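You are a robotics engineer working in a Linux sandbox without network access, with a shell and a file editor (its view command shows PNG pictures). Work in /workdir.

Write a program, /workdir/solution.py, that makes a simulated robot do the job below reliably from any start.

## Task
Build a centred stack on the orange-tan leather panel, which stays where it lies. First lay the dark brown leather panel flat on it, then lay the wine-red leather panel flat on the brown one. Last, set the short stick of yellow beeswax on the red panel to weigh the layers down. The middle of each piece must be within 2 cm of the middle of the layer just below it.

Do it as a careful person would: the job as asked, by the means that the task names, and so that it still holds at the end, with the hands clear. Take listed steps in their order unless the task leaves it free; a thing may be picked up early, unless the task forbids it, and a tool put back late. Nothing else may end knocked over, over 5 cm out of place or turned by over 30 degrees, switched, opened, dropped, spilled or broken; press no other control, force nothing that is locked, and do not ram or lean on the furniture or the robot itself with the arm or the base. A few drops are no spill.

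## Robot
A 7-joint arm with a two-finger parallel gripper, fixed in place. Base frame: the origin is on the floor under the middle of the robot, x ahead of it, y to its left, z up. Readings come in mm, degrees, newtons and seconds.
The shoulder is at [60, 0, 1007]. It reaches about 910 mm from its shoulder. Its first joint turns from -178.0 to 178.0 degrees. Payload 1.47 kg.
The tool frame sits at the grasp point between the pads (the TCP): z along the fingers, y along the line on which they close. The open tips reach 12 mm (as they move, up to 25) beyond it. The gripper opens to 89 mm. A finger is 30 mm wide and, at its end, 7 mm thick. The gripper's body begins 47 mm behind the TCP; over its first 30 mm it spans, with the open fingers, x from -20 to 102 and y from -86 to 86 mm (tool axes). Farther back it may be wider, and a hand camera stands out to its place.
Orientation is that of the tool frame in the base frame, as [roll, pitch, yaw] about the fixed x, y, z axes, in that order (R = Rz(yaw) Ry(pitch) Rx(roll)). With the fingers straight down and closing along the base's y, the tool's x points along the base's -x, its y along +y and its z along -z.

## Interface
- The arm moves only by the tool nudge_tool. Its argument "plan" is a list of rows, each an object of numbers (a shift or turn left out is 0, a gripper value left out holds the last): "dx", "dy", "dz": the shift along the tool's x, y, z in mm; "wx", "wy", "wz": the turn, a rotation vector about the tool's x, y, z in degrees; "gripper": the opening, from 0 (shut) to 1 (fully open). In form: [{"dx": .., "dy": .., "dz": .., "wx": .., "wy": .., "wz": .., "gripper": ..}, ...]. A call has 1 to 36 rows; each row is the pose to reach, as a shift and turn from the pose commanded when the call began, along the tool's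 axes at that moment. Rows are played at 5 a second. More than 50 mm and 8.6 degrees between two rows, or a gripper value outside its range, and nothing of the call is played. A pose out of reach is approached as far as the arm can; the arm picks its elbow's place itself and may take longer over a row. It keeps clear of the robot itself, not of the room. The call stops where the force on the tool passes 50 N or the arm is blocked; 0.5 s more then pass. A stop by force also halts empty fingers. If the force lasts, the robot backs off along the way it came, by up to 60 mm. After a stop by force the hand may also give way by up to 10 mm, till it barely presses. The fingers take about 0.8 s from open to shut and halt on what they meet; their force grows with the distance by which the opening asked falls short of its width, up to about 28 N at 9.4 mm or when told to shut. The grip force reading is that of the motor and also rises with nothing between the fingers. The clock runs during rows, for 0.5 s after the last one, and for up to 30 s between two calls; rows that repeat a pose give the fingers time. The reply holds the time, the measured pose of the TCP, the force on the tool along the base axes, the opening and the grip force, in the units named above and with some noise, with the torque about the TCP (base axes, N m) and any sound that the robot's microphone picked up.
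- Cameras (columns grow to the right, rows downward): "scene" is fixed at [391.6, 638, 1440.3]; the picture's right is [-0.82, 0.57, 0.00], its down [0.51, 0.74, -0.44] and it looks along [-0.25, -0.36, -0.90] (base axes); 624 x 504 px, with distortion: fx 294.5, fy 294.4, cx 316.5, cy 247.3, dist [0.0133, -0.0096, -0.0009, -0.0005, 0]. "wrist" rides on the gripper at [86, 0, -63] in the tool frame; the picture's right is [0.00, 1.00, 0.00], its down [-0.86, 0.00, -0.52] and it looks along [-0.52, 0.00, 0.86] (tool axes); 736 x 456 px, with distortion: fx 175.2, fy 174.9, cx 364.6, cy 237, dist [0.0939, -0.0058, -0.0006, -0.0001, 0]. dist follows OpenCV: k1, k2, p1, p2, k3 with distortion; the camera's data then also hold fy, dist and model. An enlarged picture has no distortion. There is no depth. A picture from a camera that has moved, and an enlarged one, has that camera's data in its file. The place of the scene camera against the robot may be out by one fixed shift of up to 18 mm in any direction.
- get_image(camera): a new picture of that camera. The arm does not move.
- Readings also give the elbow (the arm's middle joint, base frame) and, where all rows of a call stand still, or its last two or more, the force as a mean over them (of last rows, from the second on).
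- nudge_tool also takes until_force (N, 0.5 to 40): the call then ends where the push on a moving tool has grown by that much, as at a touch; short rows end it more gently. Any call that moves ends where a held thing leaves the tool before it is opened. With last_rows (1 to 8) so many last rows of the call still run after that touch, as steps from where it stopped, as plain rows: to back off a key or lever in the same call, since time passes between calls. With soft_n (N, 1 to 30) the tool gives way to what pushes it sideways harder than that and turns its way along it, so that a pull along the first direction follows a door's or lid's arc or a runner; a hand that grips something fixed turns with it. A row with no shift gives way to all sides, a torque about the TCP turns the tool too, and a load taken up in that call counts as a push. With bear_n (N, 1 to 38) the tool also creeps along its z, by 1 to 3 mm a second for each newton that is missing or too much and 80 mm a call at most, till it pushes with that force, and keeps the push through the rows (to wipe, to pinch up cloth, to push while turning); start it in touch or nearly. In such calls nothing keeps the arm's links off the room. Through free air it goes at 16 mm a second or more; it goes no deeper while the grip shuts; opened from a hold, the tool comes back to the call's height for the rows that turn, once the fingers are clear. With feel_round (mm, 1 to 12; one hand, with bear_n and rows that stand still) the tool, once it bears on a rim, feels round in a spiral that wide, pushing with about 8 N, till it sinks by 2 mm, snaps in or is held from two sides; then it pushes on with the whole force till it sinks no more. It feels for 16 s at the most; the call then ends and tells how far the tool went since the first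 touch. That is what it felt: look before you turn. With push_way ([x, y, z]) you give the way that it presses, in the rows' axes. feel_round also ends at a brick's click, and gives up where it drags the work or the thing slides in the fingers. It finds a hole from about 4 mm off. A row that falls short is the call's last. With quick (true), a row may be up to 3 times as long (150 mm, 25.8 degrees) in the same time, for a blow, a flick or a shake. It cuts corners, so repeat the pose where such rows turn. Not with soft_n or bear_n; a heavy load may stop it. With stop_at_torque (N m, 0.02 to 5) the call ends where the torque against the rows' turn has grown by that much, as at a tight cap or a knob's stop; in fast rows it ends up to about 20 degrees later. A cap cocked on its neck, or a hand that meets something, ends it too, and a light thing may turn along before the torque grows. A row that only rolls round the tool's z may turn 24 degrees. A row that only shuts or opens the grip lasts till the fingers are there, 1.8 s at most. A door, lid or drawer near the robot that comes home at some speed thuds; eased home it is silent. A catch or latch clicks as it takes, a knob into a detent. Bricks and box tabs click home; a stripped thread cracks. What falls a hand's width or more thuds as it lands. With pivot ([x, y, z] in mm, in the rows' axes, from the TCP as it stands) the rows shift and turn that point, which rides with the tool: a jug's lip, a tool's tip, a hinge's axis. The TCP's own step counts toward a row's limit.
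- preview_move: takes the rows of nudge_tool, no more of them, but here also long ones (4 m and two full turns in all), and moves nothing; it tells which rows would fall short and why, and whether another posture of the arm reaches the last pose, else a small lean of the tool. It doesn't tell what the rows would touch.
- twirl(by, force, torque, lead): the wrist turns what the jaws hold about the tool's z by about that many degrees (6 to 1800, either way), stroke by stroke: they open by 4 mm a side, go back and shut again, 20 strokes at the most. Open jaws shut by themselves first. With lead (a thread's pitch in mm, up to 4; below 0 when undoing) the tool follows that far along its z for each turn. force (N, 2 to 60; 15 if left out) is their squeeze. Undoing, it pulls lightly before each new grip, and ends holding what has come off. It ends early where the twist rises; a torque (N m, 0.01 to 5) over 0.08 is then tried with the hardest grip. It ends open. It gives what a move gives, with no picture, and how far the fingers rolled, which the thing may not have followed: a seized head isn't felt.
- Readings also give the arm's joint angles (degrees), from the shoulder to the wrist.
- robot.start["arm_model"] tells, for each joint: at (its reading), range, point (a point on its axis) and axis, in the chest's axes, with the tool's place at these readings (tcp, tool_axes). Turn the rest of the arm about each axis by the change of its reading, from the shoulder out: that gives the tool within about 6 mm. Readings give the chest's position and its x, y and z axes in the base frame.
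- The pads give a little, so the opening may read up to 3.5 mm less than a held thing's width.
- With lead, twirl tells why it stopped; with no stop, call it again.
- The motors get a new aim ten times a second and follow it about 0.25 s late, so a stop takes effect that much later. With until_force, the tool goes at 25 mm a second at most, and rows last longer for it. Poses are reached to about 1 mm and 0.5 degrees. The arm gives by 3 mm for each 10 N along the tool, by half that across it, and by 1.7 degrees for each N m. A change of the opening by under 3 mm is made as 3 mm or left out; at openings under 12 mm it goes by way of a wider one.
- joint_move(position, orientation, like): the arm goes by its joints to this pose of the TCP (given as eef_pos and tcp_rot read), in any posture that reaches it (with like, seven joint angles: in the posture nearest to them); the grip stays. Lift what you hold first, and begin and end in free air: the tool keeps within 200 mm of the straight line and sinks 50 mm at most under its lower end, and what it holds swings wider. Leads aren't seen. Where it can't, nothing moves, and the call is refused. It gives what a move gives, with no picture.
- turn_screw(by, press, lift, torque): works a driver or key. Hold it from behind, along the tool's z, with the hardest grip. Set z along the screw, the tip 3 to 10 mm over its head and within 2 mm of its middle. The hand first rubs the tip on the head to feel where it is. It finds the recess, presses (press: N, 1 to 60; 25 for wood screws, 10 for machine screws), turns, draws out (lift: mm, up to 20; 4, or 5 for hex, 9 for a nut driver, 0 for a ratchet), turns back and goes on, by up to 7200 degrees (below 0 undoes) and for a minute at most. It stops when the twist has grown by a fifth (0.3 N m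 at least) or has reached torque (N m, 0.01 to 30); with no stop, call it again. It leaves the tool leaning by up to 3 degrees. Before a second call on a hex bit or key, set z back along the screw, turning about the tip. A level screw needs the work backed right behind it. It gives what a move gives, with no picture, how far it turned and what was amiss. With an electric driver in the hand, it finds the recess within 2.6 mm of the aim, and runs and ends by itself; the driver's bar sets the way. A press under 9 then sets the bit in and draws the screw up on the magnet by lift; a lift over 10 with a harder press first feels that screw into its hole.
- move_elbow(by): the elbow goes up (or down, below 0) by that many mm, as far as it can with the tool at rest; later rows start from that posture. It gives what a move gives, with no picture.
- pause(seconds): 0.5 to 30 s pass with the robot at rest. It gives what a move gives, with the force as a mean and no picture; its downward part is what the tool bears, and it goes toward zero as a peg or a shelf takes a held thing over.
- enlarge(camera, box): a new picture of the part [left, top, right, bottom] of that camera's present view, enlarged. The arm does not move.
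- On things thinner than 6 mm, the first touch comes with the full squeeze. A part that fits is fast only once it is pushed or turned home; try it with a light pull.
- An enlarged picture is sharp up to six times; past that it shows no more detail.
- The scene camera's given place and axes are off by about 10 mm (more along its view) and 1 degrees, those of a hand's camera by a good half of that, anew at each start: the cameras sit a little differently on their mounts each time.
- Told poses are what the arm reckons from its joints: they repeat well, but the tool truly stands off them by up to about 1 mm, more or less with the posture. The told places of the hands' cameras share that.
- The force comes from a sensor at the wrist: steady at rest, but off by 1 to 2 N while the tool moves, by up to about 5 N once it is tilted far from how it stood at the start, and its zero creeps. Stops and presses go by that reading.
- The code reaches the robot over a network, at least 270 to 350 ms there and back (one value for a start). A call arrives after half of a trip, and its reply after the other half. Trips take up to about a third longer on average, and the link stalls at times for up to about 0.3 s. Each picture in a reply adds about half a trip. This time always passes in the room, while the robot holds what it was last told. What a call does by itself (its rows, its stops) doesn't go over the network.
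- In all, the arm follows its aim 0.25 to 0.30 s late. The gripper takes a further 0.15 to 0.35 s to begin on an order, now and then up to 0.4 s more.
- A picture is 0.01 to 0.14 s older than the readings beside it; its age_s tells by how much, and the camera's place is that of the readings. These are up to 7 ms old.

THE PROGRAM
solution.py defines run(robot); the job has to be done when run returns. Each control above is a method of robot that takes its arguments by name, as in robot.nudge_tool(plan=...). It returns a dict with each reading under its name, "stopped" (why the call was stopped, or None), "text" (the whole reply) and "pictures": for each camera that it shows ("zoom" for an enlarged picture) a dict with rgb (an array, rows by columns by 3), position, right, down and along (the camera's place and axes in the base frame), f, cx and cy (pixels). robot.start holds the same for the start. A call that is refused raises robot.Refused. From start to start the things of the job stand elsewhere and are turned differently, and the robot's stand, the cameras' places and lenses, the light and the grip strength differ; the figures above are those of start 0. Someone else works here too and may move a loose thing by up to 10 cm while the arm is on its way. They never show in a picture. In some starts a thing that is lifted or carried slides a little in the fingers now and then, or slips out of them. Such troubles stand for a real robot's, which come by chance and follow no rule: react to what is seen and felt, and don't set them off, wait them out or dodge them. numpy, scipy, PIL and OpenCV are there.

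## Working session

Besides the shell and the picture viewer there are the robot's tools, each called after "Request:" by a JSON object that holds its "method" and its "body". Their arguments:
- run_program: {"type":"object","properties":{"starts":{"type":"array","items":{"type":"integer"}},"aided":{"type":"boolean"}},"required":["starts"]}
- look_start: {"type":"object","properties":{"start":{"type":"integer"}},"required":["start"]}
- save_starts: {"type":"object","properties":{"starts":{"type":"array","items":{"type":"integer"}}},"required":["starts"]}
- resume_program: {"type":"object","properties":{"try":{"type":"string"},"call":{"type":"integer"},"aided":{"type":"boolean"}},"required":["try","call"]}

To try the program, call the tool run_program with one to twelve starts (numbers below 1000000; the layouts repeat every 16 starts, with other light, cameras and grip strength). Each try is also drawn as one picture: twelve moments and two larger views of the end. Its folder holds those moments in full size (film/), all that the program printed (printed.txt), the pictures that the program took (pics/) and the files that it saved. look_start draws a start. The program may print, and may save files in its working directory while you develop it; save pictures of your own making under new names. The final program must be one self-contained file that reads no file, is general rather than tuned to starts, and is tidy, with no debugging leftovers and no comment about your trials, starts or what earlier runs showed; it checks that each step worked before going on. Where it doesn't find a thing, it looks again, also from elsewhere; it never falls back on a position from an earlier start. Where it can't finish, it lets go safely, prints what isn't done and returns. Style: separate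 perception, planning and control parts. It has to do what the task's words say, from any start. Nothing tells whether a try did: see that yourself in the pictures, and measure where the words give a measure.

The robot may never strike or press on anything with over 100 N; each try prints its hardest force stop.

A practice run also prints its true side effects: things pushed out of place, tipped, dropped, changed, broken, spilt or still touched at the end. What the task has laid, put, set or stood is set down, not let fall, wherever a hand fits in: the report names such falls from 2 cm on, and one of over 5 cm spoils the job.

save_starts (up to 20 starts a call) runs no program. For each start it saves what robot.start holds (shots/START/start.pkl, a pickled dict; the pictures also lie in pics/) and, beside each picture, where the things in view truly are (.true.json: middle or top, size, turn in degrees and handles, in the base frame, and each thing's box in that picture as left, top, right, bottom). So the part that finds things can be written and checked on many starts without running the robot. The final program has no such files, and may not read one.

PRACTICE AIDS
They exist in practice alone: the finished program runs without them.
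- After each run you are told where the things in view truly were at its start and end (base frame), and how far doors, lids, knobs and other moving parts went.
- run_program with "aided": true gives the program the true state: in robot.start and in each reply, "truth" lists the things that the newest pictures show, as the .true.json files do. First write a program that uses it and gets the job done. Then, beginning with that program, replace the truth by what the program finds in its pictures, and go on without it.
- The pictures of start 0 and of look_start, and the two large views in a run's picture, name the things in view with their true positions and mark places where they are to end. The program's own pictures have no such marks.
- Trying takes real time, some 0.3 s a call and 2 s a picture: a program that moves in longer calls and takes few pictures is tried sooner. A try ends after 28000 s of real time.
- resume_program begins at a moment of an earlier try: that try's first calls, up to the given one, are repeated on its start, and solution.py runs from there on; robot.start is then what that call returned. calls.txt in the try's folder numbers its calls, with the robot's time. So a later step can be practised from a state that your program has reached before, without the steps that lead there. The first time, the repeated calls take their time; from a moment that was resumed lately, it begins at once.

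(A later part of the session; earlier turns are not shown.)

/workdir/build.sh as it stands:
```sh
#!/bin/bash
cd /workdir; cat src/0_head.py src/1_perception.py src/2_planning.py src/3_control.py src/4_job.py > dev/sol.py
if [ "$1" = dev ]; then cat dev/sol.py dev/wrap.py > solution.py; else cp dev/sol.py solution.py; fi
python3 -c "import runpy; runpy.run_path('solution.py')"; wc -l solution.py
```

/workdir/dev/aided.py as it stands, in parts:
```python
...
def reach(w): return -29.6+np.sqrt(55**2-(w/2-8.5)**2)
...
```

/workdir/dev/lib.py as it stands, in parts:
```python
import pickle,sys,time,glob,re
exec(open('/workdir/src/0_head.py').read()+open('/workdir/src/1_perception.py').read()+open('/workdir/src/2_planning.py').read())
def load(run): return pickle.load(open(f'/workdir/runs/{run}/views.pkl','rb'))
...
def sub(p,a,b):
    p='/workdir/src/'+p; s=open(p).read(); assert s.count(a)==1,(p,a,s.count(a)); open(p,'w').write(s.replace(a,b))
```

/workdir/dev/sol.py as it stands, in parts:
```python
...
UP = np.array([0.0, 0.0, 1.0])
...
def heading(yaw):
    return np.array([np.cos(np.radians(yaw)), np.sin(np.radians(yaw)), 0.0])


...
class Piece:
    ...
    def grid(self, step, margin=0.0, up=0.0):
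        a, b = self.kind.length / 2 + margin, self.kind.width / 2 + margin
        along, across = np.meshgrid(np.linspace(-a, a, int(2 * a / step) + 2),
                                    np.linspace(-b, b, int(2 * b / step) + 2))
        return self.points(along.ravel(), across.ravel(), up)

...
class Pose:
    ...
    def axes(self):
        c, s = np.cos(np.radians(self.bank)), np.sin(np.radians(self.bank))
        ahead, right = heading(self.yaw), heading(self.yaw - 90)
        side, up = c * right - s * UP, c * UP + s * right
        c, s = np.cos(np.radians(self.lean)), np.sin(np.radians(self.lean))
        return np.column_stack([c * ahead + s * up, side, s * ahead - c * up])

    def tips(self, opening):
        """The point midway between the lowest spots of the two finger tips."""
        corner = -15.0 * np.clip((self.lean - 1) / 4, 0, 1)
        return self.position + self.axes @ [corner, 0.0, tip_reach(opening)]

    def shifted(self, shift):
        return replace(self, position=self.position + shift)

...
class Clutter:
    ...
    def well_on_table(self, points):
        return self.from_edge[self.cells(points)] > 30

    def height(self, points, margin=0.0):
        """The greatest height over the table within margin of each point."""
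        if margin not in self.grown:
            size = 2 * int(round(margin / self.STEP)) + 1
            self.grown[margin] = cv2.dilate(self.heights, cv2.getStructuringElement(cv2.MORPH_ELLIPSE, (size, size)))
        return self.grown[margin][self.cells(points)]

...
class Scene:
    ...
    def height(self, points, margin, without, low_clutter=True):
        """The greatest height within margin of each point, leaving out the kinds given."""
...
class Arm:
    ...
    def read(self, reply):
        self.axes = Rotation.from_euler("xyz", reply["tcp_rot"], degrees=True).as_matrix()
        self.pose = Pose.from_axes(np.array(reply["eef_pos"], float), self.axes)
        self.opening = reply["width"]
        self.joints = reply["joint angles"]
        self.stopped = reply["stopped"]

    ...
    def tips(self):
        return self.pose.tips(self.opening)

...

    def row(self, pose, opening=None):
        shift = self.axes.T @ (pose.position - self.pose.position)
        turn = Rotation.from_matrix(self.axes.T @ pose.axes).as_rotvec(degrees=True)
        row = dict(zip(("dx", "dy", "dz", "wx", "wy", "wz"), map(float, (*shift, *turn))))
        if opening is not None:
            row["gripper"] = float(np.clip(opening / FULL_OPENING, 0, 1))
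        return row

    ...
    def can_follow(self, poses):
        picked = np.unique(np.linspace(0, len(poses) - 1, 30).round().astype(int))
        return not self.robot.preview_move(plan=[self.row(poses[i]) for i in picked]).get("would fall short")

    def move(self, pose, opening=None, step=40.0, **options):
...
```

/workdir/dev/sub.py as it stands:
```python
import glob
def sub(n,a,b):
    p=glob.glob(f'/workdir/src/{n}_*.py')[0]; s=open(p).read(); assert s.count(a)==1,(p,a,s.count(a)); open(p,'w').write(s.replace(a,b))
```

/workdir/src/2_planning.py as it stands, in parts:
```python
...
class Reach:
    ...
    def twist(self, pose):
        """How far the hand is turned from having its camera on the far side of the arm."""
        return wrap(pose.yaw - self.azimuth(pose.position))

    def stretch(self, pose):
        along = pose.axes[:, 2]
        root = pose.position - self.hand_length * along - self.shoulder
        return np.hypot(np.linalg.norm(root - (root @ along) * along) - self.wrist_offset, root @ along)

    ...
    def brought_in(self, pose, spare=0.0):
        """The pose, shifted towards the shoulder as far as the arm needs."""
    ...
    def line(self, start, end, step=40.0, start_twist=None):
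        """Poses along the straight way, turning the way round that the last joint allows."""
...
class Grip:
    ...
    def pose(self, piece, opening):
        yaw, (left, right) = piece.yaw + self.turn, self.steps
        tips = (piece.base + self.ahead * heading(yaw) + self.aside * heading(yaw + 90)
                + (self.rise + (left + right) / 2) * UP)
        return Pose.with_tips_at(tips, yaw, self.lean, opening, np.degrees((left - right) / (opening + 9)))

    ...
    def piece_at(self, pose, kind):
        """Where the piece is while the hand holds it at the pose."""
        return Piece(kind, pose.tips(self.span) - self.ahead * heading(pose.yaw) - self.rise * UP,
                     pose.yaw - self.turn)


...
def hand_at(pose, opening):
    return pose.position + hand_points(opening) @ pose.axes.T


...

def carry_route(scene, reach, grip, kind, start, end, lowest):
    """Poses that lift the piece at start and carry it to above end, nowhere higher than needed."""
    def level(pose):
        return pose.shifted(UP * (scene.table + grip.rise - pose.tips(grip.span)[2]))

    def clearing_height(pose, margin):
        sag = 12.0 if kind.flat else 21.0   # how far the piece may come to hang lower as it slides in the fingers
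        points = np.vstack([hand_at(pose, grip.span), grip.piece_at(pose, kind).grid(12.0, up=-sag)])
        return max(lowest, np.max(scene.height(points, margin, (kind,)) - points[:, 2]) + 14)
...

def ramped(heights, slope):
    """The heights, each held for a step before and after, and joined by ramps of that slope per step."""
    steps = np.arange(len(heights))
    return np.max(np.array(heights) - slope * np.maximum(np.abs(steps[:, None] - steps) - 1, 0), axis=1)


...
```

Request:
{"method": "run_program", "body": {"starts": [2014,2000,2003,2007,2011,2015]}}

```text
start 2014: the program ran to its end; ended at 168 s after 84 calls; force stops 0; side effects: none; picture: runs/033_start2014/film.png
truly, at the start (base frame, mm): stiff leather panel middle [525.0, 379.0, 761.0], turned 176.0 degrees; stiff leather panel middle [633.0, 387.0, 761.0], turned -26.0 degrees; stiff leather panel middle [484.0, 219.0, 761.0], turned -175.0 degrees; beeswax block middle [357.0, 379.0, 770.0], turned 145.0 degrees; felt dauber middle [385.0, 313.0, 787.0], turned 180.0 degrees; nail brush middle [385.0, 183.0, 777.0], turned -90.0 degrees; stiff leather panel middle [585.0, 233.0, 761.0], turned 178.0 degrees
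truly, at the end (base frame, mm): stiff leather panel middle [633.0, 387.0, 764.0], turned 154.0 degrees; stiff leather panel middle [633.0, 387.0, 761.0], turned -26.0 degrees; stiff leather panel middle [633.0, 387.0, 767.0], turned 154.0 degrees; beeswax block middle [633.0, 387.0, 779.0], turned 64.0 degrees; zip tape middle [759.0, 341.0, 762.0], turned to 0.0 degrees (shut 0.0, open 100.0); zip slider middle [759.0, 338.0, 762.0], slid to -0.0 (shut 0.0, open 312.0); zip pull middle [759.0, 326.0, 765.0], turned to -0.0 degrees (shut 0.0, open 165.0); zip tape middle [791.0, 364.0, 764.0], turned to 0.0 degrees (shut 0.0, open 100.0); stiff leather panel middle [585.0, 233.0, 761.0], turned 178.0 degrees; zip tape middle [756.0, 280.0, 761.0], turned to 0.0 degrees (shut 0.0, open 100.0); zip pull middle [814.0, 384.0, 765.0], turned to -0.0 degrees (shut 0.0, open 165.0); zip slider middle [813.0, 374.0, 762.0], slid to -0.0 (shut 0.0, open 364.0); zip tape middle [815.0, 359.0, 763.0], turned to -0.0 degrees (shut 0.0, open 100.0); zip tape middle [811.0, 299.0, 762.0], turned to 0.0 degrees (shut 0.0, open 100.0); zip pull middle [833.0, 402.0, 765.0], turned to -0.0 degrees (shut 0.0, open 165.0); zip tape middle [832.0, 367.0, 761.0], turned to -0.0 degrees (shut 0.0, open 100.0)
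truly, parts that move: zip pull turns from 0 (shut) to 165 (open) degrees: -0 at the start, -0 to -0 on the way, -0 at the end; zip tape turns from 0 (shut) to 100 (open) degrees: 0 at the start, 0 to 0 on the way, 0 at the end; zip slider slides from 0 (shut) to 312 (open) mm: -0 at the start, -0 to -0 on the way, -0 at the end; zip tape turns from 0 (shut) to 100 (open) degrees: 0 at the start, 0 to 0 on the way, 0 at the end; zip tape turns from 0 (shut) to 100 (open) degrees: -0 at the start, -0 to -0 on the way, -0 at the end; zip tape turns from 0 (shut) to 100 (open) degrees: -0 at the start, -0 to -0 on the way, -0 at the end; zip tape turns from 0 (shut) to 100 (open) degrees: 0 at the start, 0 to 0 on the way, 0 at the end; zip tape turns from 0 (shut) to 100 (open) degrees: -0 at the start, -0 to -0 on the way, -0 at the end
The brown panel lies 1 mm off the middle of the orange panel.
The red panel lies 1 mm off the middle of the brown panel.
The beeswax lies 2 mm off the middle of the red panel.

start 2000: the program ran to its end; ended at 146 s after 72 calls; force stops 0; side effects: none; picture: runs/033_start2000/film.png
truly, at the start (base frame, mm): stiff leather panel middle [496.0, 363.0, 761.0], turned 176.0 degrees; stiff leather panel middle [607.0, 440.0, 761.0], turned -106.0 degrees; stiff leather panel middle [669.0, 235.0, 761.0], turned -175.0 degrees; beeswax block middle [382.0, 441.0, 770.0], turned -8.0 degrees; felt dauber middle [385.0, 362.0, 787.0], turned 180.0 degrees; nail brush middle [385.0, 232.0, 777.0], turned -90.0 degrees
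truly, at the end (base frame, mm): stiff leather panel middle [607.0, 439.0, 764.0], turned 74.0 degrees; stiff leather panel middle [608.0, 439.0, 767.0], turned 74.0 degrees; beeswax block middle [608.0, 439.0, 779.0], turned -16.0 degrees; stiff leather panel middle [585.0, 282.0, 761.0], turned 178.0 degrees; zip tape middle [759.0, 391.0, 762.0], turned to 0.0 degrees (shut 0.0, open 100.0); felt dauber middle [385.0, 362.0, 787.0], turned 180.0 degrees; zip pull middle [833.0, 452.0, 765.0], turned to -0.0 degrees (shut 0.0, open 165.0); zip tape middle [849.0, 406.0, 763.0], turned to 0.4 degrees (shut 0.0, open 100.0); zip tape middle [883.0, 428.0, 764.0], turned to 0.9 degrees (shut 0.0, open 100.0); empty bobbin middle [600.0, 152.0, 766.0], turned 180.0 degrees; empty bobbin middle [550.0, 152.0, 766.0], turned -140.0 degrees; nail brush middle [385.0, 232.0, 777.0], turned -90.0 degrees; empty bobbin middle [500.0, 152.0, 766.0], turned -100.0 degrees; zip tape middle [735.0, 153.0, 762.0], turned to 0.0 degrees (shut 0.0, open 100.0); zip tape middle [928.0, 419.0, 761.0], turned to 0.3 degrees (shut 0.0, open 100.0); zip pull middle [960.0, 445.0, 765.0], turned to -0.0 degrees (shut 0.0, open 165.0)
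truly, parts that move: zip pull turns from 0 (shut) to 165 (open) degrees: -0 at the start, -0 to -0 on the way, -0 at the end; zip tape turns from 0 (shut) to 100 (open) degrees: 0 at the start, 0 to 0 on the way, 0 at the end; zip slider slides from 0 (shut) to 312 (open) mm: -0 at the start, -0 to -0 on the way, -0 at the end; zip tape turns from 0 (shut) to 100 (open) degrees: 0 at the start, 0 to 0 on the way, 0 at the end; zip tape turns from 0 (shut) to 100 (open) degrees: -0 at the start, -0 to -0 on the way, -0 at the end; zip tape turns from 0 (shut) to 100 (open) degrees: -0 at the start, -0 to -0 on the way, -0 at the end; zip tape turns from 0 (shut) to 100 (open) degrees: 0 at the start, 0 to 0 on the way, 0 at the end; zip tape turns from 0 (shut) to 100 (open) degrees: -0 at the start, -0 to -0 on the way, -0 at the end
The brown panel lies 1 mm off the middle of the orange panel.
The red panel lies 2 mm off the middle of the brown panel.
The beeswax lies 2 mm off the middle of the red panel.

start 2003: the program ran to its end; ended at 221 s after 125 calls; force stops 0; side effects: none; picture: runs/033_start2003/film.png
truly, at the start (base frame, mm): stiff leather panel middle [112.0, 485.0, 761.0], turned -139.0 degrees; stiff leather panel middle [214.0, 571.0, 761.0], turned -11.0 degrees; stiff leather panel middle [267.0, 325.0, 761.0], turned -130.0 degrees; beeswax block middle [-5.0, 445.0, 770.0], turned -174.0 degrees; felt dauber middle [142.0, 332.0, 787.0], turned -135.0 degrees; nail brush middle [234.0, 240.0, 777.0], turned -45.0 degrees; stiff leather panel middle [340.0, 417.0, 761.0], turned -137.0 degrees
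truly, at the end (base frame, mm): stiff leather panel middle [214.0, 571.0, 761.0], turned -11.0 degrees; stiff leather panel middle [215.0, 571.0, 767.0], turned 169.0 degrees; beeswax block middle [216.0, 572.0, 779.0], turned 108.0 degrees; zip tape middle [336.0, 662.0, 761.0], turned to 0.0 degrees (shut 0.0, open 100.0); zip pull middle [305.0, 697.0, 765.0], turned to -0.0 degrees (shut 0.0, open 165.0); zip slider middle [298.0, 705.0, 762.0], slid to -0.0 (shut 0.0, open 312.0); zip tape middle [295.0, 707.0, 762.0], turned to 0.0 degrees (shut 0.0, open 100.0); zip tape middle [373.0, 615.0, 762.0], turned to -0.0 degrees (shut 0.0, open 100.0); zip tape middle [349.0, 697.0, 763.0], turned to -0.0 degrees (shut 0.0, open 100.0); zip tape middle [301.0, 746.0, 764.0], turned to 0.0 degrees (shut 0.0, open 100.0); two-way coil zip middle [408.0, 568.0, 764.0], turned -135.0 degrees; stiff leather panel middle [340.0, 417.0, 761.0], turned -137.0 degrees; zip tape middle [429.0, 602.0, 765.0], turned to -0.1 degrees (shut 0.0, open 100.0); zip tape middle [322.0, 760.0, 763.0], turned to -0.0 degrees (shut 0.0, open 100.0); zip slider middle [311.0, 769.0, 762.0], slid to -0.0 (shut 0.0, open 364.0); zip pull middle [303.0, 777.0, 765.0], turned to -0.0 degrees (shut 0.0, open 165.0)
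truly, parts that move: zip tape turns from 0 (shut) to 100 (open) degrees: 0 at the start, 0 to 0 on the way, 0 at the end; zip pull turns from 0 (shut) to 165 (open) degrees: -0 at the start, -0 to -0 on the way, -0 at the end; zip tape turns from 0 (shut) to 100 (open) degrees: -0 at the start, -0 to -0 on the way, -0 at the end; zip slider slides from 0 (shut) to 312 (open) mm: -0 at the start, -0 to -0 on the way, -0 at the end; zip tape turns from 0 (shut) to 100 (open) degrees: 0 at the start, 0 to 0 on the way, 0 at the end; zip tape turns from 0 (shut) to 100 (open) degrees: 0 at the start, 0 to 0 on the way, 0 at the end; zip tape turns from 0 (shut) to 100 (open) degrees: -0.1 at the start, -0.1 to -0.1 on the way, -0.1 at the end; zip pull turns from 0 (shut) to 165 (open) degrees: -0 at the start, -0 to -0 on the way, -0 at the end
The brown panel lies 1 mm off the middle of the orange panel.
The red panel lies 1 mm off the middle of the brown panel.
The beeswax lies 1 mm off the middle of the red panel.

start 2007: the program ran to its end; ended at 172 s after 91 calls; force stops 0; side effects: none; picture: runs/033_start2007/film.png
truly, at the start (base frame, mm): stiff leather panel middle [252.0, 617.0, 761.0], turned -139.0 degrees; stiff leather panel middle [314.0, 680.0, 761.0], turned 39.0 degrees; stiff leather panel middle [293.0, 421.0, 761.0], turned -130.0 degrees; beeswax block middle [88.0, 604.0, 770.0], turned 22.0 degrees; ink pad middle [482.0, 176.0, 768.0], turned -135.0 degrees; job card middle [493.0, 330.0, 761.0], turned -131.0 degrees; empty bobbin middle [401.0, 377.0, 766.0], turned -55.0 degrees; nail brush middle [263.0, 352.0, 777.0], turned -45.0 degrees; rubber stamp middle [613.0, 278.0, 799.0], turned -55.0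 degrees; empty bobbin middle [436.0, 412.0, 766.0], turned -95.0 degrees; empty bobbin middle [472.0, 448.0, 766.0], turned -135.0 degrees; felt dauber middle [171.0, 444.0, 787.0], turned -135.0 degrees; stiff leather panel middle [369.0, 529.0, 761.0], turned -137.0 degrees
truly, at the end (base frame, mm): stiff leather panel middle [314.0, 679.0, 764.0], turned -142.0 degrees; stiff leather panel middle [314.0, 680.0, 761.0], turned 39.0 degrees; stiff leather panel middle [315.0, 679.0, 767.0], turned 39.0 degrees; beeswax block middle [316.0, 681.0, 779.0], turned 89.0 degrees; zip tape middle [371.0, 768.0, 761.0], turned to 0.0 degrees (shut 0.0, open 100.0); zip tape middle [408.0, 721.0, 762.0], turned to -0.0 degrees (shut 0.0, open 100.0); zip pull middle [341.0, 803.0, 765.0], turned to -0.0 degrees (shut 0.0, open 165.0); zip slider middle [333.0, 811.0, 762.0], slid to -0.0 (shut 0.0, open 312.0); zip tape middle [330.0, 813.0, 762.0], turned to 0.0 degrees (shut 0.0, open 100.0); fine metal zip middle [428.0, 758.0, 764.0], turned -135.0 degrees; two-way coil zip middle [443.0, 674.0, 764.0], turned -135.0 degrees; zip tape middle [384.0, 803.0, 763.0], turned to -0.0 degrees (shut 0.0, open 100.0); zip pull middle [466.0, 709.0, 768.0], turned to -0.0 degrees (shut 0.0, open 165.0); zip tape middle [464.0, 708.0, 765.0], turned to -0.1 degrees (shut 0.0, open 100.0); zip tape middle [438.0, 774.0, 762.0], turned to -0.0 degrees (shut 0.0, open 100.0); zip slider middle [470.0, 704.0, 765.0], slid to 0.0 (shut 0.0, open 176.0)
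truly, parts that move: zip tape turns from 0 (shut) to 100 (open) degrees: 0 at the start, 0 to 0 on the way, 0 at the end; zip tape turns from 0 (shut) to 100 (open) degrees: -0 at the start, -0 to -0 on the way, -0 at the end; zip pull turns from 0 (shut) to 165 (open) degrees: -0 at the start, -0 to -0 on the way, -0 at the end; zip slider slides from 0 (shut) to 312 (open) mm: -0 at the start, -0 to -0 on the way, -0 at the end; zip tape turns from 0 (shut) to 100 (open) degrees: 0 at the start, 0 to 0 on the way, 0 at the end; zip tape turns from 0 (shut) to 100 (open) degrees: -0 at the start, -0 to -0 on the way, -0 at the end; zip tape turns from 0 (shut) to 100 (open) degrees: -0.1 at the start, -0.1 to -0.1 on the way, -0.1 at the end; zip pull turns from 0 (shut) to 165 (open) degrees: -0 at the start, -0 to -0 on the way, -0 at the end
The brown panel lies 1 mm off the middle of the orange panel.
The red panel lies 1 mm off the middle of the brown panel.
The beeswax lies 1 mm off the middle of the red panel.

start 2011: the program ran to its end; ended at 141 s after 72 calls; force stops 0; side effects: none; picture: runs/033_start2011/film.png
truly, at the start (base frame, mm): stiff leather panel middle [132.0, 593.0, 761.0], turned -139.0 degrees; stiff leather panel middle [175.0, 665.0, 761.0], turned 43.0 degrees; stiff leather panel middle [231.0, 460.0, 761.0], turned -130.0 degrees; beeswax block middle [13.0, 494.0, 770.0], turned -70.0 degrees; felt dauber middle [88.0, 456.0, 787.0], turned -135.0 degrees; nail brush middle [180.0, 364.0, 777.0], turned -45.0 degrees; stiff leather panel middle [286.0, 541.0, 761.0], turned -137.0 degrees; empty bobbin middle [318.0, 389.0, 766.0], turned -55.0 degrees
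truly, at the end (base frame, mm): stiff leather panel middle [175.0, 665.0, 764.0], turned -137.0 degrees; stiff leather panel middle [175.0, 665.0, 761.0], turned 43.0 degrees; stiff leather panel middle [175.0, 665.0, 767.0], turned -137.0 degrees; beeswax block middle [174.0, 665.0, 779.0], turned -47.0 degrees; stiff leather panel middle [286.0, 541.0, 761.0], turned -137.0 degrees; zip tape middle [331.0, 742.0, 762.0], turned to 0.0 degrees (shut 0.0, open 100.0); zip slider middle [333.0, 740.0, 762.0], slid to -0.0 (shut 0.0, open 312.0); zip pull middle [341.0, 732.0, 765.0], turned to -0.0 degrees (shut 0.0, open 165.0); zip tape middle [337.0, 781.0, 764.0], turned to 0.0 degrees (shut 0.0, open 100.0); zip tape middle [371.0, 697.0, 761.0], turned to 0.0 degrees (shut 0.0, open 100.0); felt dauber middle [88.0, 456.0, 787.0], turned -135.0 degrees; zip tape middle [384.0, 732.0, 763.0], turned to -0.0 degrees (shut 0.0, open 100.0); zip pull middle [339.0, 812.0, 765.0], turned to -0.0 degrees (shut 0.0, open 165.0); zip slider middle [346.0, 804.0, 762.0], slid to -0.0 (shut 0.0, open 364.0); zip tape middle [357.0, 795.0, 763.0], turned to -0.0 degrees (shut 0.0, open 100.0); zip tape middle [408.0, 650.0, 762.0], turned to -0.0 degrees (shut 0.0, open 100.0)
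truly, parts that move: zip tape turns from 0 (shut) to 100 (open) degrees: 0 at the start, 0 to 0 on the way, 0 at the end; zip slider slides from 0 (shut) to 312 (open) mm: -0 at the start, -0 to -0 on the way, -0 at the end; zip pull turns from 0 (shut) to 165 (open) degrees: -0 at the start, -0 to -0 on the way, -0 at the end; zip tape turns from 0 (shut) to 100 (open) degrees: 0 at the start, 0 to 0 on the way, 0 at the end; zip tape turns from 0 (shut) to 100 (open) degrees: 0 at the start, 0 to 0 on the way, 0 at the end; zip tape turns from 0 (shut) to 100 (open) degrees: -0 at the start, -0 to -0 on the way, -0 at the end; zip tape turns from 0 (shut) to 100 (open) degrees: -0 at the start, -0 to -0 on the way, -0 at the end; zip pull turns from 0 (shut) to 165 (open) degrees: -0 at the start, -0 to -0 on the way, -0 at the end
The brown panel lies 1 mm off the middle of the orange panel.
The red panel lies 1 mm off the middle of the brown panel.
The beeswax lies 1 mm off the middle of the red panel.

start 2015: the program ran to its end; ended at 150 s after 73 calls; force stops 0; side effects: none; picture: runs/033_start2015/film.png
truly, at the start (base frame, mm): stiff leather panel middle [165.0, 664.0, 761.0], turned -139.0 degrees; stiff leather panel middle [206.0, 735.0, 761.0], turned -141.0 degrees; stiff leather panel middle [184.0, 379.0, 761.0], turned -130.0 degrees; beeswax block middle [3.0, 518.0, 770.0], turned 15.0 degrees
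truly, at the end (base frame, mm): stiff leather panel middle [206.0, 735.0, 764.0], turned -142.0 degrees; stiff leather panel middle [204.0, 736.0, 761.0], turned -142.0 degrees; stiff leather panel middle [206.0, 734.0, 767.0], turned -143.0 degrees; beeswax block middle [206.0, 736.0, 779.0], turned 87.0 degrees; zip tape middle [295.0, 778.0, 762.0], turned to 0.0 degrees (shut 0.0, open 100.0); zip slider middle [298.0, 776.0, 762.0], slid to -0.0 (shut 0.0, open 312.0); zip pull middle [305.0, 768.0, 765.0], turned to -0.0 degrees (shut 0.0, open 165.0); zip tape middle [301.0, 817.0, 764.0], turned to 0.0 degrees (shut 0.0, open 100.0); zip tape middle [336.0, 733.0, 761.0], turned to 0.0 degrees (shut 0.0, open 100.0); zip pull middle [303.0, 848.0, 765.0], turned to -0.0 degrees (shut 0.0, open 165.0); zip tape middle [349.0, 767.0, 763.0], turned to -0.0 degrees (shut 0.0, open 100.0); zip slider middle [311.0, 839.0, 762.0], slid to -0.0 (shut 0.0, open 364.0); zip tape middle [322.0, 831.0, 763.0], turned to -0.0 degrees (shut 0.0, open 100.0); zip tape middle [361.0, 785.0, 762.0], turned to 0.0 degrees (shut 0.0, open 100.0); zip pull middle [305.0, 873.0, 765.0], turned to -0.0 degrees (shut 0.0, open 165.0); zip tape middle [328.0, 847.0, 761.0], turned to -0.0 degrees (shut 0.0, open 100.0)
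truly, parts that move: zip tape turns from 0 (shut) to 100 (open) degrees: -0 at the start, -0 to -0 on the way, -0 at the end; zip tape turns from 0 (shut) to 100 (open) degrees: 0 at the start, 0 to 0 on the way, 0 at the end; zip tape turns from 0 (shut) to 100 (open) degrees: 0 at the start, 0 to 0 on the way, 0 at the end; zip tape turns from 0 (shut) to 100 (open) degrees: -0.1 at the start, -0.1 to -0.1 on the way, -0.1 at the end; zip tape turns from 0 (shut) to 100 (open) degrees: -0 at the start, -0 to -0 on the way, -0 at the end; zip pull turns from 0 (shut) to 165 (open) degrees: -0 at the start, -0 to -0 on the way, -0 at the end; zip slider slides from 0 (shut) to 312 (open) mm: -0 at the start, -0 to -0 on the way, -0 at the end; zip pull turns from 0 (shut) to 165 (open) degrees: -0 at the start, -0 to -0 on the way, -0 at the end
The brown panel lies 1 mm off the middle of the orange panel.
The red panel lies 0 mm off the middle of the brown panel.
The beeswax lies 1 mm off the middle of the red panel.
```

```bash
cd /workdir && for d in runs/033_*; do echo "== $d"; grep -h "ROUTE\|NOTE\|PREVIEW\|REFUSED\|> search\|> slide\|> let_go\|> sight\|< pick False\|> map_table" $d/log.txt | sed 's/^ *//' | cut -c1-130; done
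```

```text
== runs/033_start2000
> map_table [view,view,view,view]
> map_table [view,view,view,view]
ROUTE bro 135:30 126:30 117:30 108:34 99:34 90:34 81:34 72:34 63:30 54:30 45:30 36:30 27:30 18:30 9:30 0:30
ROUTE red 214:34 200:34 187:34 175:34 163:34 151:34 140:34 130:34 121:34 113:34 99:34 86:34 72:34 58:34 44:34 29:32 15:32 0:32
ROUTE bee 226:43 204:43 181:43 158:43 136:44 113:44 90:44 68:44 45:44 23:44 0:44
== runs/033_start2003
REFUSED joint_move it found no way there; nothing moved
> map_table [view,view,view,view]
> map_table [view,view,view,view]
ROUTE bro 133:30 117:30 100:30 83:30 67:30 50:30 33:30 17:30 0:30
NOTE nudge_tool stopped in row 6: the held thing left the tool; the commanded pose is now the measured one [80.3, 22.7, -0.3, 115.
ROUTE bro 111:30 95:30 80:30 64:30 48:30 32:30 16:30 0:30
NOTE nudge_tool stopped in row 6: the held thing left the tool; the commanded pose is now the measured one [79.5, 29.4, -1.2, 104.
ROUTE bro 81:30 65:30 49:30 33:30 16:30 0:30
ROUTE red 253:34 231:34 210:34 189:34 168:34 148:32 129:32 108:32 87:32 66:32 44:32 22:32 0:32
NOTE nudge_tool stopped in row 5: the held thing left the tool; the commanded pose is now the measured one [62.5, 5.0, 4.1, 139.8,
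ROUTE red 250:34 230:34 209:34 189:34 170:34 151:32 133:32 111:32 89:32 67:32 45:32 23:32 0:32
NOTE nudge_tool stopped in row 10: the held thing left the tool; the commanded pose is now the measured one [68.2, 16.7, 7.2, 123.
ROUTE red 164:32 141:32 117:32 94:32 70:32 47:32 23:32 0:32
ROUTE bee 254:43 233:43 212:43 192:43 173:43 154:35 136:35 114:35 91:44 68:44 45:44 23:44 0:44
== runs/033_start2007
> map_table [view,view,view,view]
> map_table [view,view,view,view]
ROUTE bro 89:34 67:34 45:34 22:34 0:30
ROUTE red 259:60 261:60 264:60 266:42 267:34 268:34 269:34 269:34 269:34 268:34 266:34 264:34 262:34 260:34 258:34 239:34 219:34 2
PREVIEW would fall short: row 29, 30 (row 29: the arm is stretched; short by 4.0 mm and 89.0 degrees; another posture of the arm r
ROUTE bee 240:43 221:43 201:43 182:43 164:43 146:35 130:35 109:35 87:44 65:44 44:44 22:44 0:44
NOTE nudge_tool stopped in row 13: the held thing left the tool; the commanded pose is now the measured one [62.7, 46.7, 12.6, 73.
> search bee
ROUTE bee 111:35 89:44 67:44 44:44 22:44 0:44
== runs/033_start2011
> map_table [view,view,view,view]
> map_table [view,view,view,view]
ROUTE bro 85:34 64:34 43:34 21:34 0:34
ROUTE red 213:30 192:30 172:30 152:30 134:30 118:34 94:34 71:34 47:34 24:34 0:34
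ROUTE bee 236:43 217:43 198:43 179:43 161:43 144:43 128:35 107:35 86:44 64:44 43:44 21:44 0:44
== runs/033_start2014
> map_table [view,view,view,view]
> map_table [view,view,view,view]
ROUTE bro 107:34 86:34 64:34 43:34 21:34 0:34
ROUTE red 224:30 205:30 186:30 167:34 150:34 133:34 118:34 94:34 71:34 47:34 24:34 0:34
ROUTE bee 277:43 253:43 230:43 207:43 184:43 161:35 138:35 115:35 92:44 69:44 46:44 23:44 0:44
NOTE nudge_tool stopped in row 10: the held thing left the tool; the commanded pose is now the measured one [46.0, 30.1, -5.5, 99.
ROUTE bee 183:35 160:35 137:35 114:35 91:44 68:44 46:44 23:44 0:44
== runs/033_start2015
> map_table [view,view,view,view]
> map_table [view,view,view,view]
ROUTE bro 82:30 61:30 41:34 20:34 0:34
ROUTE red 357:37 339:55 322:65 305:75 290:80 276:85 264:90 253:90 245:90 238:90 235:72 211:54 188:36 164:34 141:34 117:34 94:34 70
ROUTE bee 299:43 275:43 250:43 226:43 201:43 176:35 151:35 126:35 101:44 76:44 51:44 25:44 0:44
```

```bash
cd /workdir && grep -n -B14 -A16 PREVIEW runs/033_start2007/log.txt | cut -c1-330; echo; grep -n -B6 -A3 PREVIEW runs/018_start103/log.txt | cut -c1-300; echo; grep -B8 "ROUTE red" runs/033_start2015/log.txt | cut -c1-250; grep -B3 -A3 REFUSED runs/033_start2003/log.txt | cut -c1-200
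```

```text
40-< inspect None t=77.2 tips=[315.6, 678.3, 884.7] w=74.8 ora(315.1,680.0,760.1,129) red(293.9,420.8,760.1,140) bee(88.2,603.7,760.1,21) bro(315.3,678.7,763.1,128) False 
41-> approach red bro
42-  look 11 q [65, 12, -1, 122, 11, 45, -84]
43-< approach G(t0 s66 a40.0 b0 o72 l8) t=82.8 tips=[263.0, 446.7, 839.4] w=72.0 ora(315.1,680.0,760.1,129) red(294.1,421.0,760.1,140) bee(88.2,603.7,760.1,21) bro(315.3,678.7,763.1,128) False 
44-> pick red G(t0 s66 a40.0 b0 o72 l8)
45-  look 12 q [64, 19, 1, 124, 13, 35, -86]
46-  > grasp red(294.1,421.0,760.1,140) G(t0 s66 a40.0 b0 o72 l8) P(254,455,780,140,8)
47-    > touch_down P(254,455,776,140,8)
48-    < touch_down True t=92.4 tips=[263.9, 446.9, 760.3] w=72.0 
49-  < grasp True t=94.4 tips=[263.6, 446.6, 760.6] w=66.0 
50-< pick True t=94.4 tips=[263.6, 446.6, 760.6] w=66.0 
51-> deliver bro
52-  > carry_to P(348,638,788,-52,8) 30.0
53-    ROUTE red 259:60 261:60 264:60 266:42 267:34 268:34 269:34 269:34 269:34 268:34 266:34 264:34 262:34 260:34 258:34 239:34 219:34 200:34 180:34 161:34 142:34 123:34 104:34 86:34 67:34 50:34 33:34 16:34 0:34
54:    PREVIEW would fall short: row 29, 30 (row 29: the arm is stretched; short by 4.0 mm and 89.0 degrees; another posture of the arm reaches the last pose)
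55-  < carry_to True t=103.4 tips=[339.3, 647.3, 793.4] w=66.0 
56-  > hover red(315.3,678.7,766.1,128) bro
57-    look 13 q [70, 68, -4, 38, -3, 78, 120]
58-  < hover P(348,638,788,-51,8) t=105.3 tips=[340.8, 647.1, 776.8] w=66.0 G(t0 s66 a39.1 b0.0 o72 l8)
59-  > touch_down P(348,638,774,-51,8)
60-  < touch_down True t=109.7 tips=[340.4, 647.8, 766.4] w=66.0 
61-< deliver True t=111.3 tips=[340.2, 648.1, 768.8] w=74.8 
62-> inspect red
63-  look 14 q [70, 58, -5, 39, -3, 87, 119]
64-< inspect None t=113.1 tips=[332.6, 633.2, 884.1] w=74.8 ora(315.1,680.0,760.1,129) bee(88.2,603.7,760.1,21) bro(315.3,678.7,763.1,128) red(316.2,677.9,766.1,-51) False 
65-> approach bee red
66-  look 15 q [88, 31, 0, 94, -9, 52, 73]
67-< approach G(t0 s40 a0.0 b0.0 o62 l8) t=117.7 tips=[88.4, 604.0, 828.9] w=62.0 ora(315.1,680.0,760.1,129) bee(88.0,602.5,760.1,21) bro(315.3,678.7,763.1,128) red(316.2,677.9,766.1,-51) False 
68-> pick bee G(t0 s40 a0.0 b0.0 o62 l8)
69-  look 16 q [88, 35, 0, 96, -10, 46, 74]
70-  > grasp bee(88.0,602.5,760.1,21) G(t0 s40 a0.0 b0.0 o62 l8) P(99,607,787,21,8)

65-    > touch_down P(253,455,774,140,8)
66-    < touch_down True t=116.1 tips=[263.6, 446.6, 760.2] w=74.8 
67-  < grasp True t=117.9 tips=[263.4, 447.2, 760.4] w=66.0 
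68-< pick True t=117.9 tips=[263.4, 447.2, 760.4] w=66.0 
69-> deliver bro
70-  > carry_to P(330,643,787,-51,8) 30.0
71:    PREVIEW would fall short: row 29, 30 (row 29: the arm is stretched; short by 5.0 mm and 90.0 degrees; another posture of the arm reaches the last pose)
72-  < carry_to True t=127.1 tips=[321.4, 650.0, 827.3] w=66.0 
73-  > hover red(297.4,683.5,765.7,129) bro
74-  < hover None t=127.1 tips=[321.4, 650.0, 827.3] w=66.0 G(t0 s66 a40.0 b0.0 o76 l8)

  look 12 q [47, 7, 24, 145, 46, 28, -111]
  > grasp red(184.1,378.6,759.8,140) G(t0 s66 a30.0 b0 o76 l24) P(156,402,781,140,24)
    > touch_down P(156,402,777,140,24)
    < touch_down True t=97.7 tips=[161.6, 398.3, 760.0] w=74.9 
  < grasp True t=100.0 tips=[161.5, 397.7, 760.3] w=66.0 
< pick True t=100.0 tips=[161.5, 397.7, 760.3] w=66.0 
> deliver bro
  > carry_to P(184,763,790,128,24) 30.0
    ROUTE red 357:37 339:55 322:65 305:75 290:80 276:85 264:90 253:90 245:90 238:90 235:72 211:54 188:36 164:34 141:34 117:34 94:34 70:34 47:34 23:34 0:34
  look 1 q [83, -1, 2, 121, 6, 58, -74]
  look 2 q [43, -11, 0, 134, 34, 57, -100]
  look 3 q [78, -11, 3, 142, 1, 21, -1]
  REFUSED joint_move it found no way there; nothing moved
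  look 4 q [130, -11, -10, 134, -35, 58, 102]
  look 5 q [81, -1, -4, 121, -6, 59, 73]
  > map_table [view,view,view,view]
```

```bash
cd /workdir && python3 - <<'EOF'
import sys
sys.path.insert(0,'dev')
from sub import sub
src=open('src/2_planning.py').read()
a=src.index('def carry_route'); b=src.index('def ramped')
new='''def ways_between(reach, start, end):
    """Level ways from start to end: straight or by a detour, turning the hand evenly, late or early."""
    yield [start] + reach.line(start, end, 25.0)
    shift = end.position - start.position
    sideways = heading(np.degrees(np.arctan2(shift[1], shift[0])) + 90)
    turning = [start] + reach.line(start, end, 10.0)
    for detour, step in itertools.product((0, 50, -50, 100, -100, 160, -160), (len(turning) // 2, 0, -1)):
        via = replace(turning[step], position=start.position + shift / 2 + detour * sideways)
        if abs(reach.twist(via)) < 135 and reach.stretch(via) > 220:
            yield [start] + reach.line(start, via, 25.0) + reach.line(via, end, 25.0)


def carry_route(scene, reach, grip, kind, start, end, lowest):
    """Poses that lift the piece at start and carry it to above end, nowhere higher than needed."""
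    def level(pose):
        return pose.shifted(UP * (scene.table + grip.rise - pose.tips(grip.span)[2]))

    def clearing_height(pose, margin):
        sag = 12.0 if kind.flat else 21.0   # how far the piece may come to hang lower as it slides in the fingers
        points = np.vstack([hand_at(pose, grip.span), grip.piece_at(pose, kind).grid(12.0, up=-sag)])
        return max(lowest, np.max(scene.height(points, margin, (kind,)) - points[:, 2]) + 14)

    best = (np.inf, None)
    for way in ways_between(reach, level(start), level(end)):
        poses = [reach.brought_in(pose) for pose in way]
        margins = [0] + [14] * (len(poses) - 2) + [0]   # at both ends the hand goes straight up or down
        heights = ramped(list(map(clearing_height, poses, margins)), 18.0)
        middles = np.array([grip.piece_at(pose, kind).base for pose in poses])
        under = scene.height(middles, 40, (kind,)) - scene.table
        toll = 1 + np.minimum(under, 30) / 4 + np.maximum(heights - 50, 0) / 4
        toll += 30 * ~scene.clutter.well_on_table(middles)
        cost = (heights.max() + heights[-1]) / 2 + toll.sum()
        if cost < best[0]:
            best = (cost, [reach.brought_in(pose.shifted(UP * height)) for pose, height in zip(poses, heights)])
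    return best[1]


'''
open('src/2_planning.py','w').write(src[:a]+new+src[b:])
sub(3,'''    def row(self, pose, opening=None):
        shift = self.axes.T @ (pose.position - self.pose.position)
        turn = Rotation.from_matrix(self.axes.T @ pose.axes).as_rotvec(degrees=True)
''','''    def row(self, pose, opening=None, long_way=False):
        shift = self.axes.T @ (pose.position - self.pose.position)
        turn = Rotation.from_matrix(self.axes.T @ pose.axes).as_rotvec(degrees=True)
        if long_way:
            turn -= 360 * turn / np.linalg.norm(turn)
''')
sub(3,'''        picked = np.unique(np.linspace(0, len(poses) - 1, 30).round().astype(int))
        return not self.robot.preview_move(plan=[self.row(poses[i]) for i in picked]).get("would fall short")
''','''        picked = [poses[i] for i in np.unique(np.linspace(0, len(poses) - 1, 30).round().astype(int))]
        plan = [self.row(pose, long_way=abs(pose.yaw - poses[0].yaw) > 180) for pose in picked]
        return not self.robot.preview_move(plan=plan).get("would fall short")
''')
EOF
./build.sh dev; cat dev/lib.py | head -40
```

```text
1513 solution.py
import pickle,sys,time,glob,re
exec(open('/workdir/src/0_head.py').read()+open('/workdir/src/1_perception.py').read()+open('/workdir/src/2_planning.py').read())
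def load(run): return pickle.load(open(f'/workdir/runs/{run}/views.pkl','rb'))
def mk(v,m=None): return View(v['pic'],Pose(*v['pose']),v['w'],v['mount'] if m is None else m)
def sheet(ims,n,name='a'):
    while len(ims)%n: ims.append(ims[0]*0)
    cv2.imwrite(f'/workdir/pics/{name}.png',np.vstack([np.hstack(ims[i:i+n]) for i in range(0,len(ims),n)]))
def bgr(v): return v['pic']['rgb'][:,:,::-1].copy()
def hmap(h): return cv2.applyColorMap(np.clip(np.sqrt(h/70)*255,0,255).astype('u1'),cv2.COLORMAP_JET)[::-1]
def truth(v):
    pan=[t for t in v['truth'] if 'panel' in t['name']]; T={}
    if len(pan)>=3 and abs(pan[2]['yaw']+137)>.5 and pan[2]['yaw']!=178:
        for k,t in zip((BROWN,ORANGE,RED),pan): T[k]=Piece(k,np.array([*t['centre'][:2],t['foot_top_z'][0]]),t['yaw']+90)
    for t in v['truth']:
        if 'wax' in t['name']: T[WAX]=Piece(WAX,np.array([*t['centre'][:2],t['foot_top_z'][0]]),t['yaw'])
    return T
def err(p,t): 
    d=p.base-t.base; return '%5.1f %5.1f %5.1f'%(d@heading(t.yaw),d@heading(t.yaw+90),wrap(p.yaw-t.yaw,180))
def sub(p,a,b):
    p='/workdir/src/'+p; s=open(p).read(); assert s.count(a)==1,(p,a,s.count(a)); open(p,'w').write(s.replace(a,b))
```

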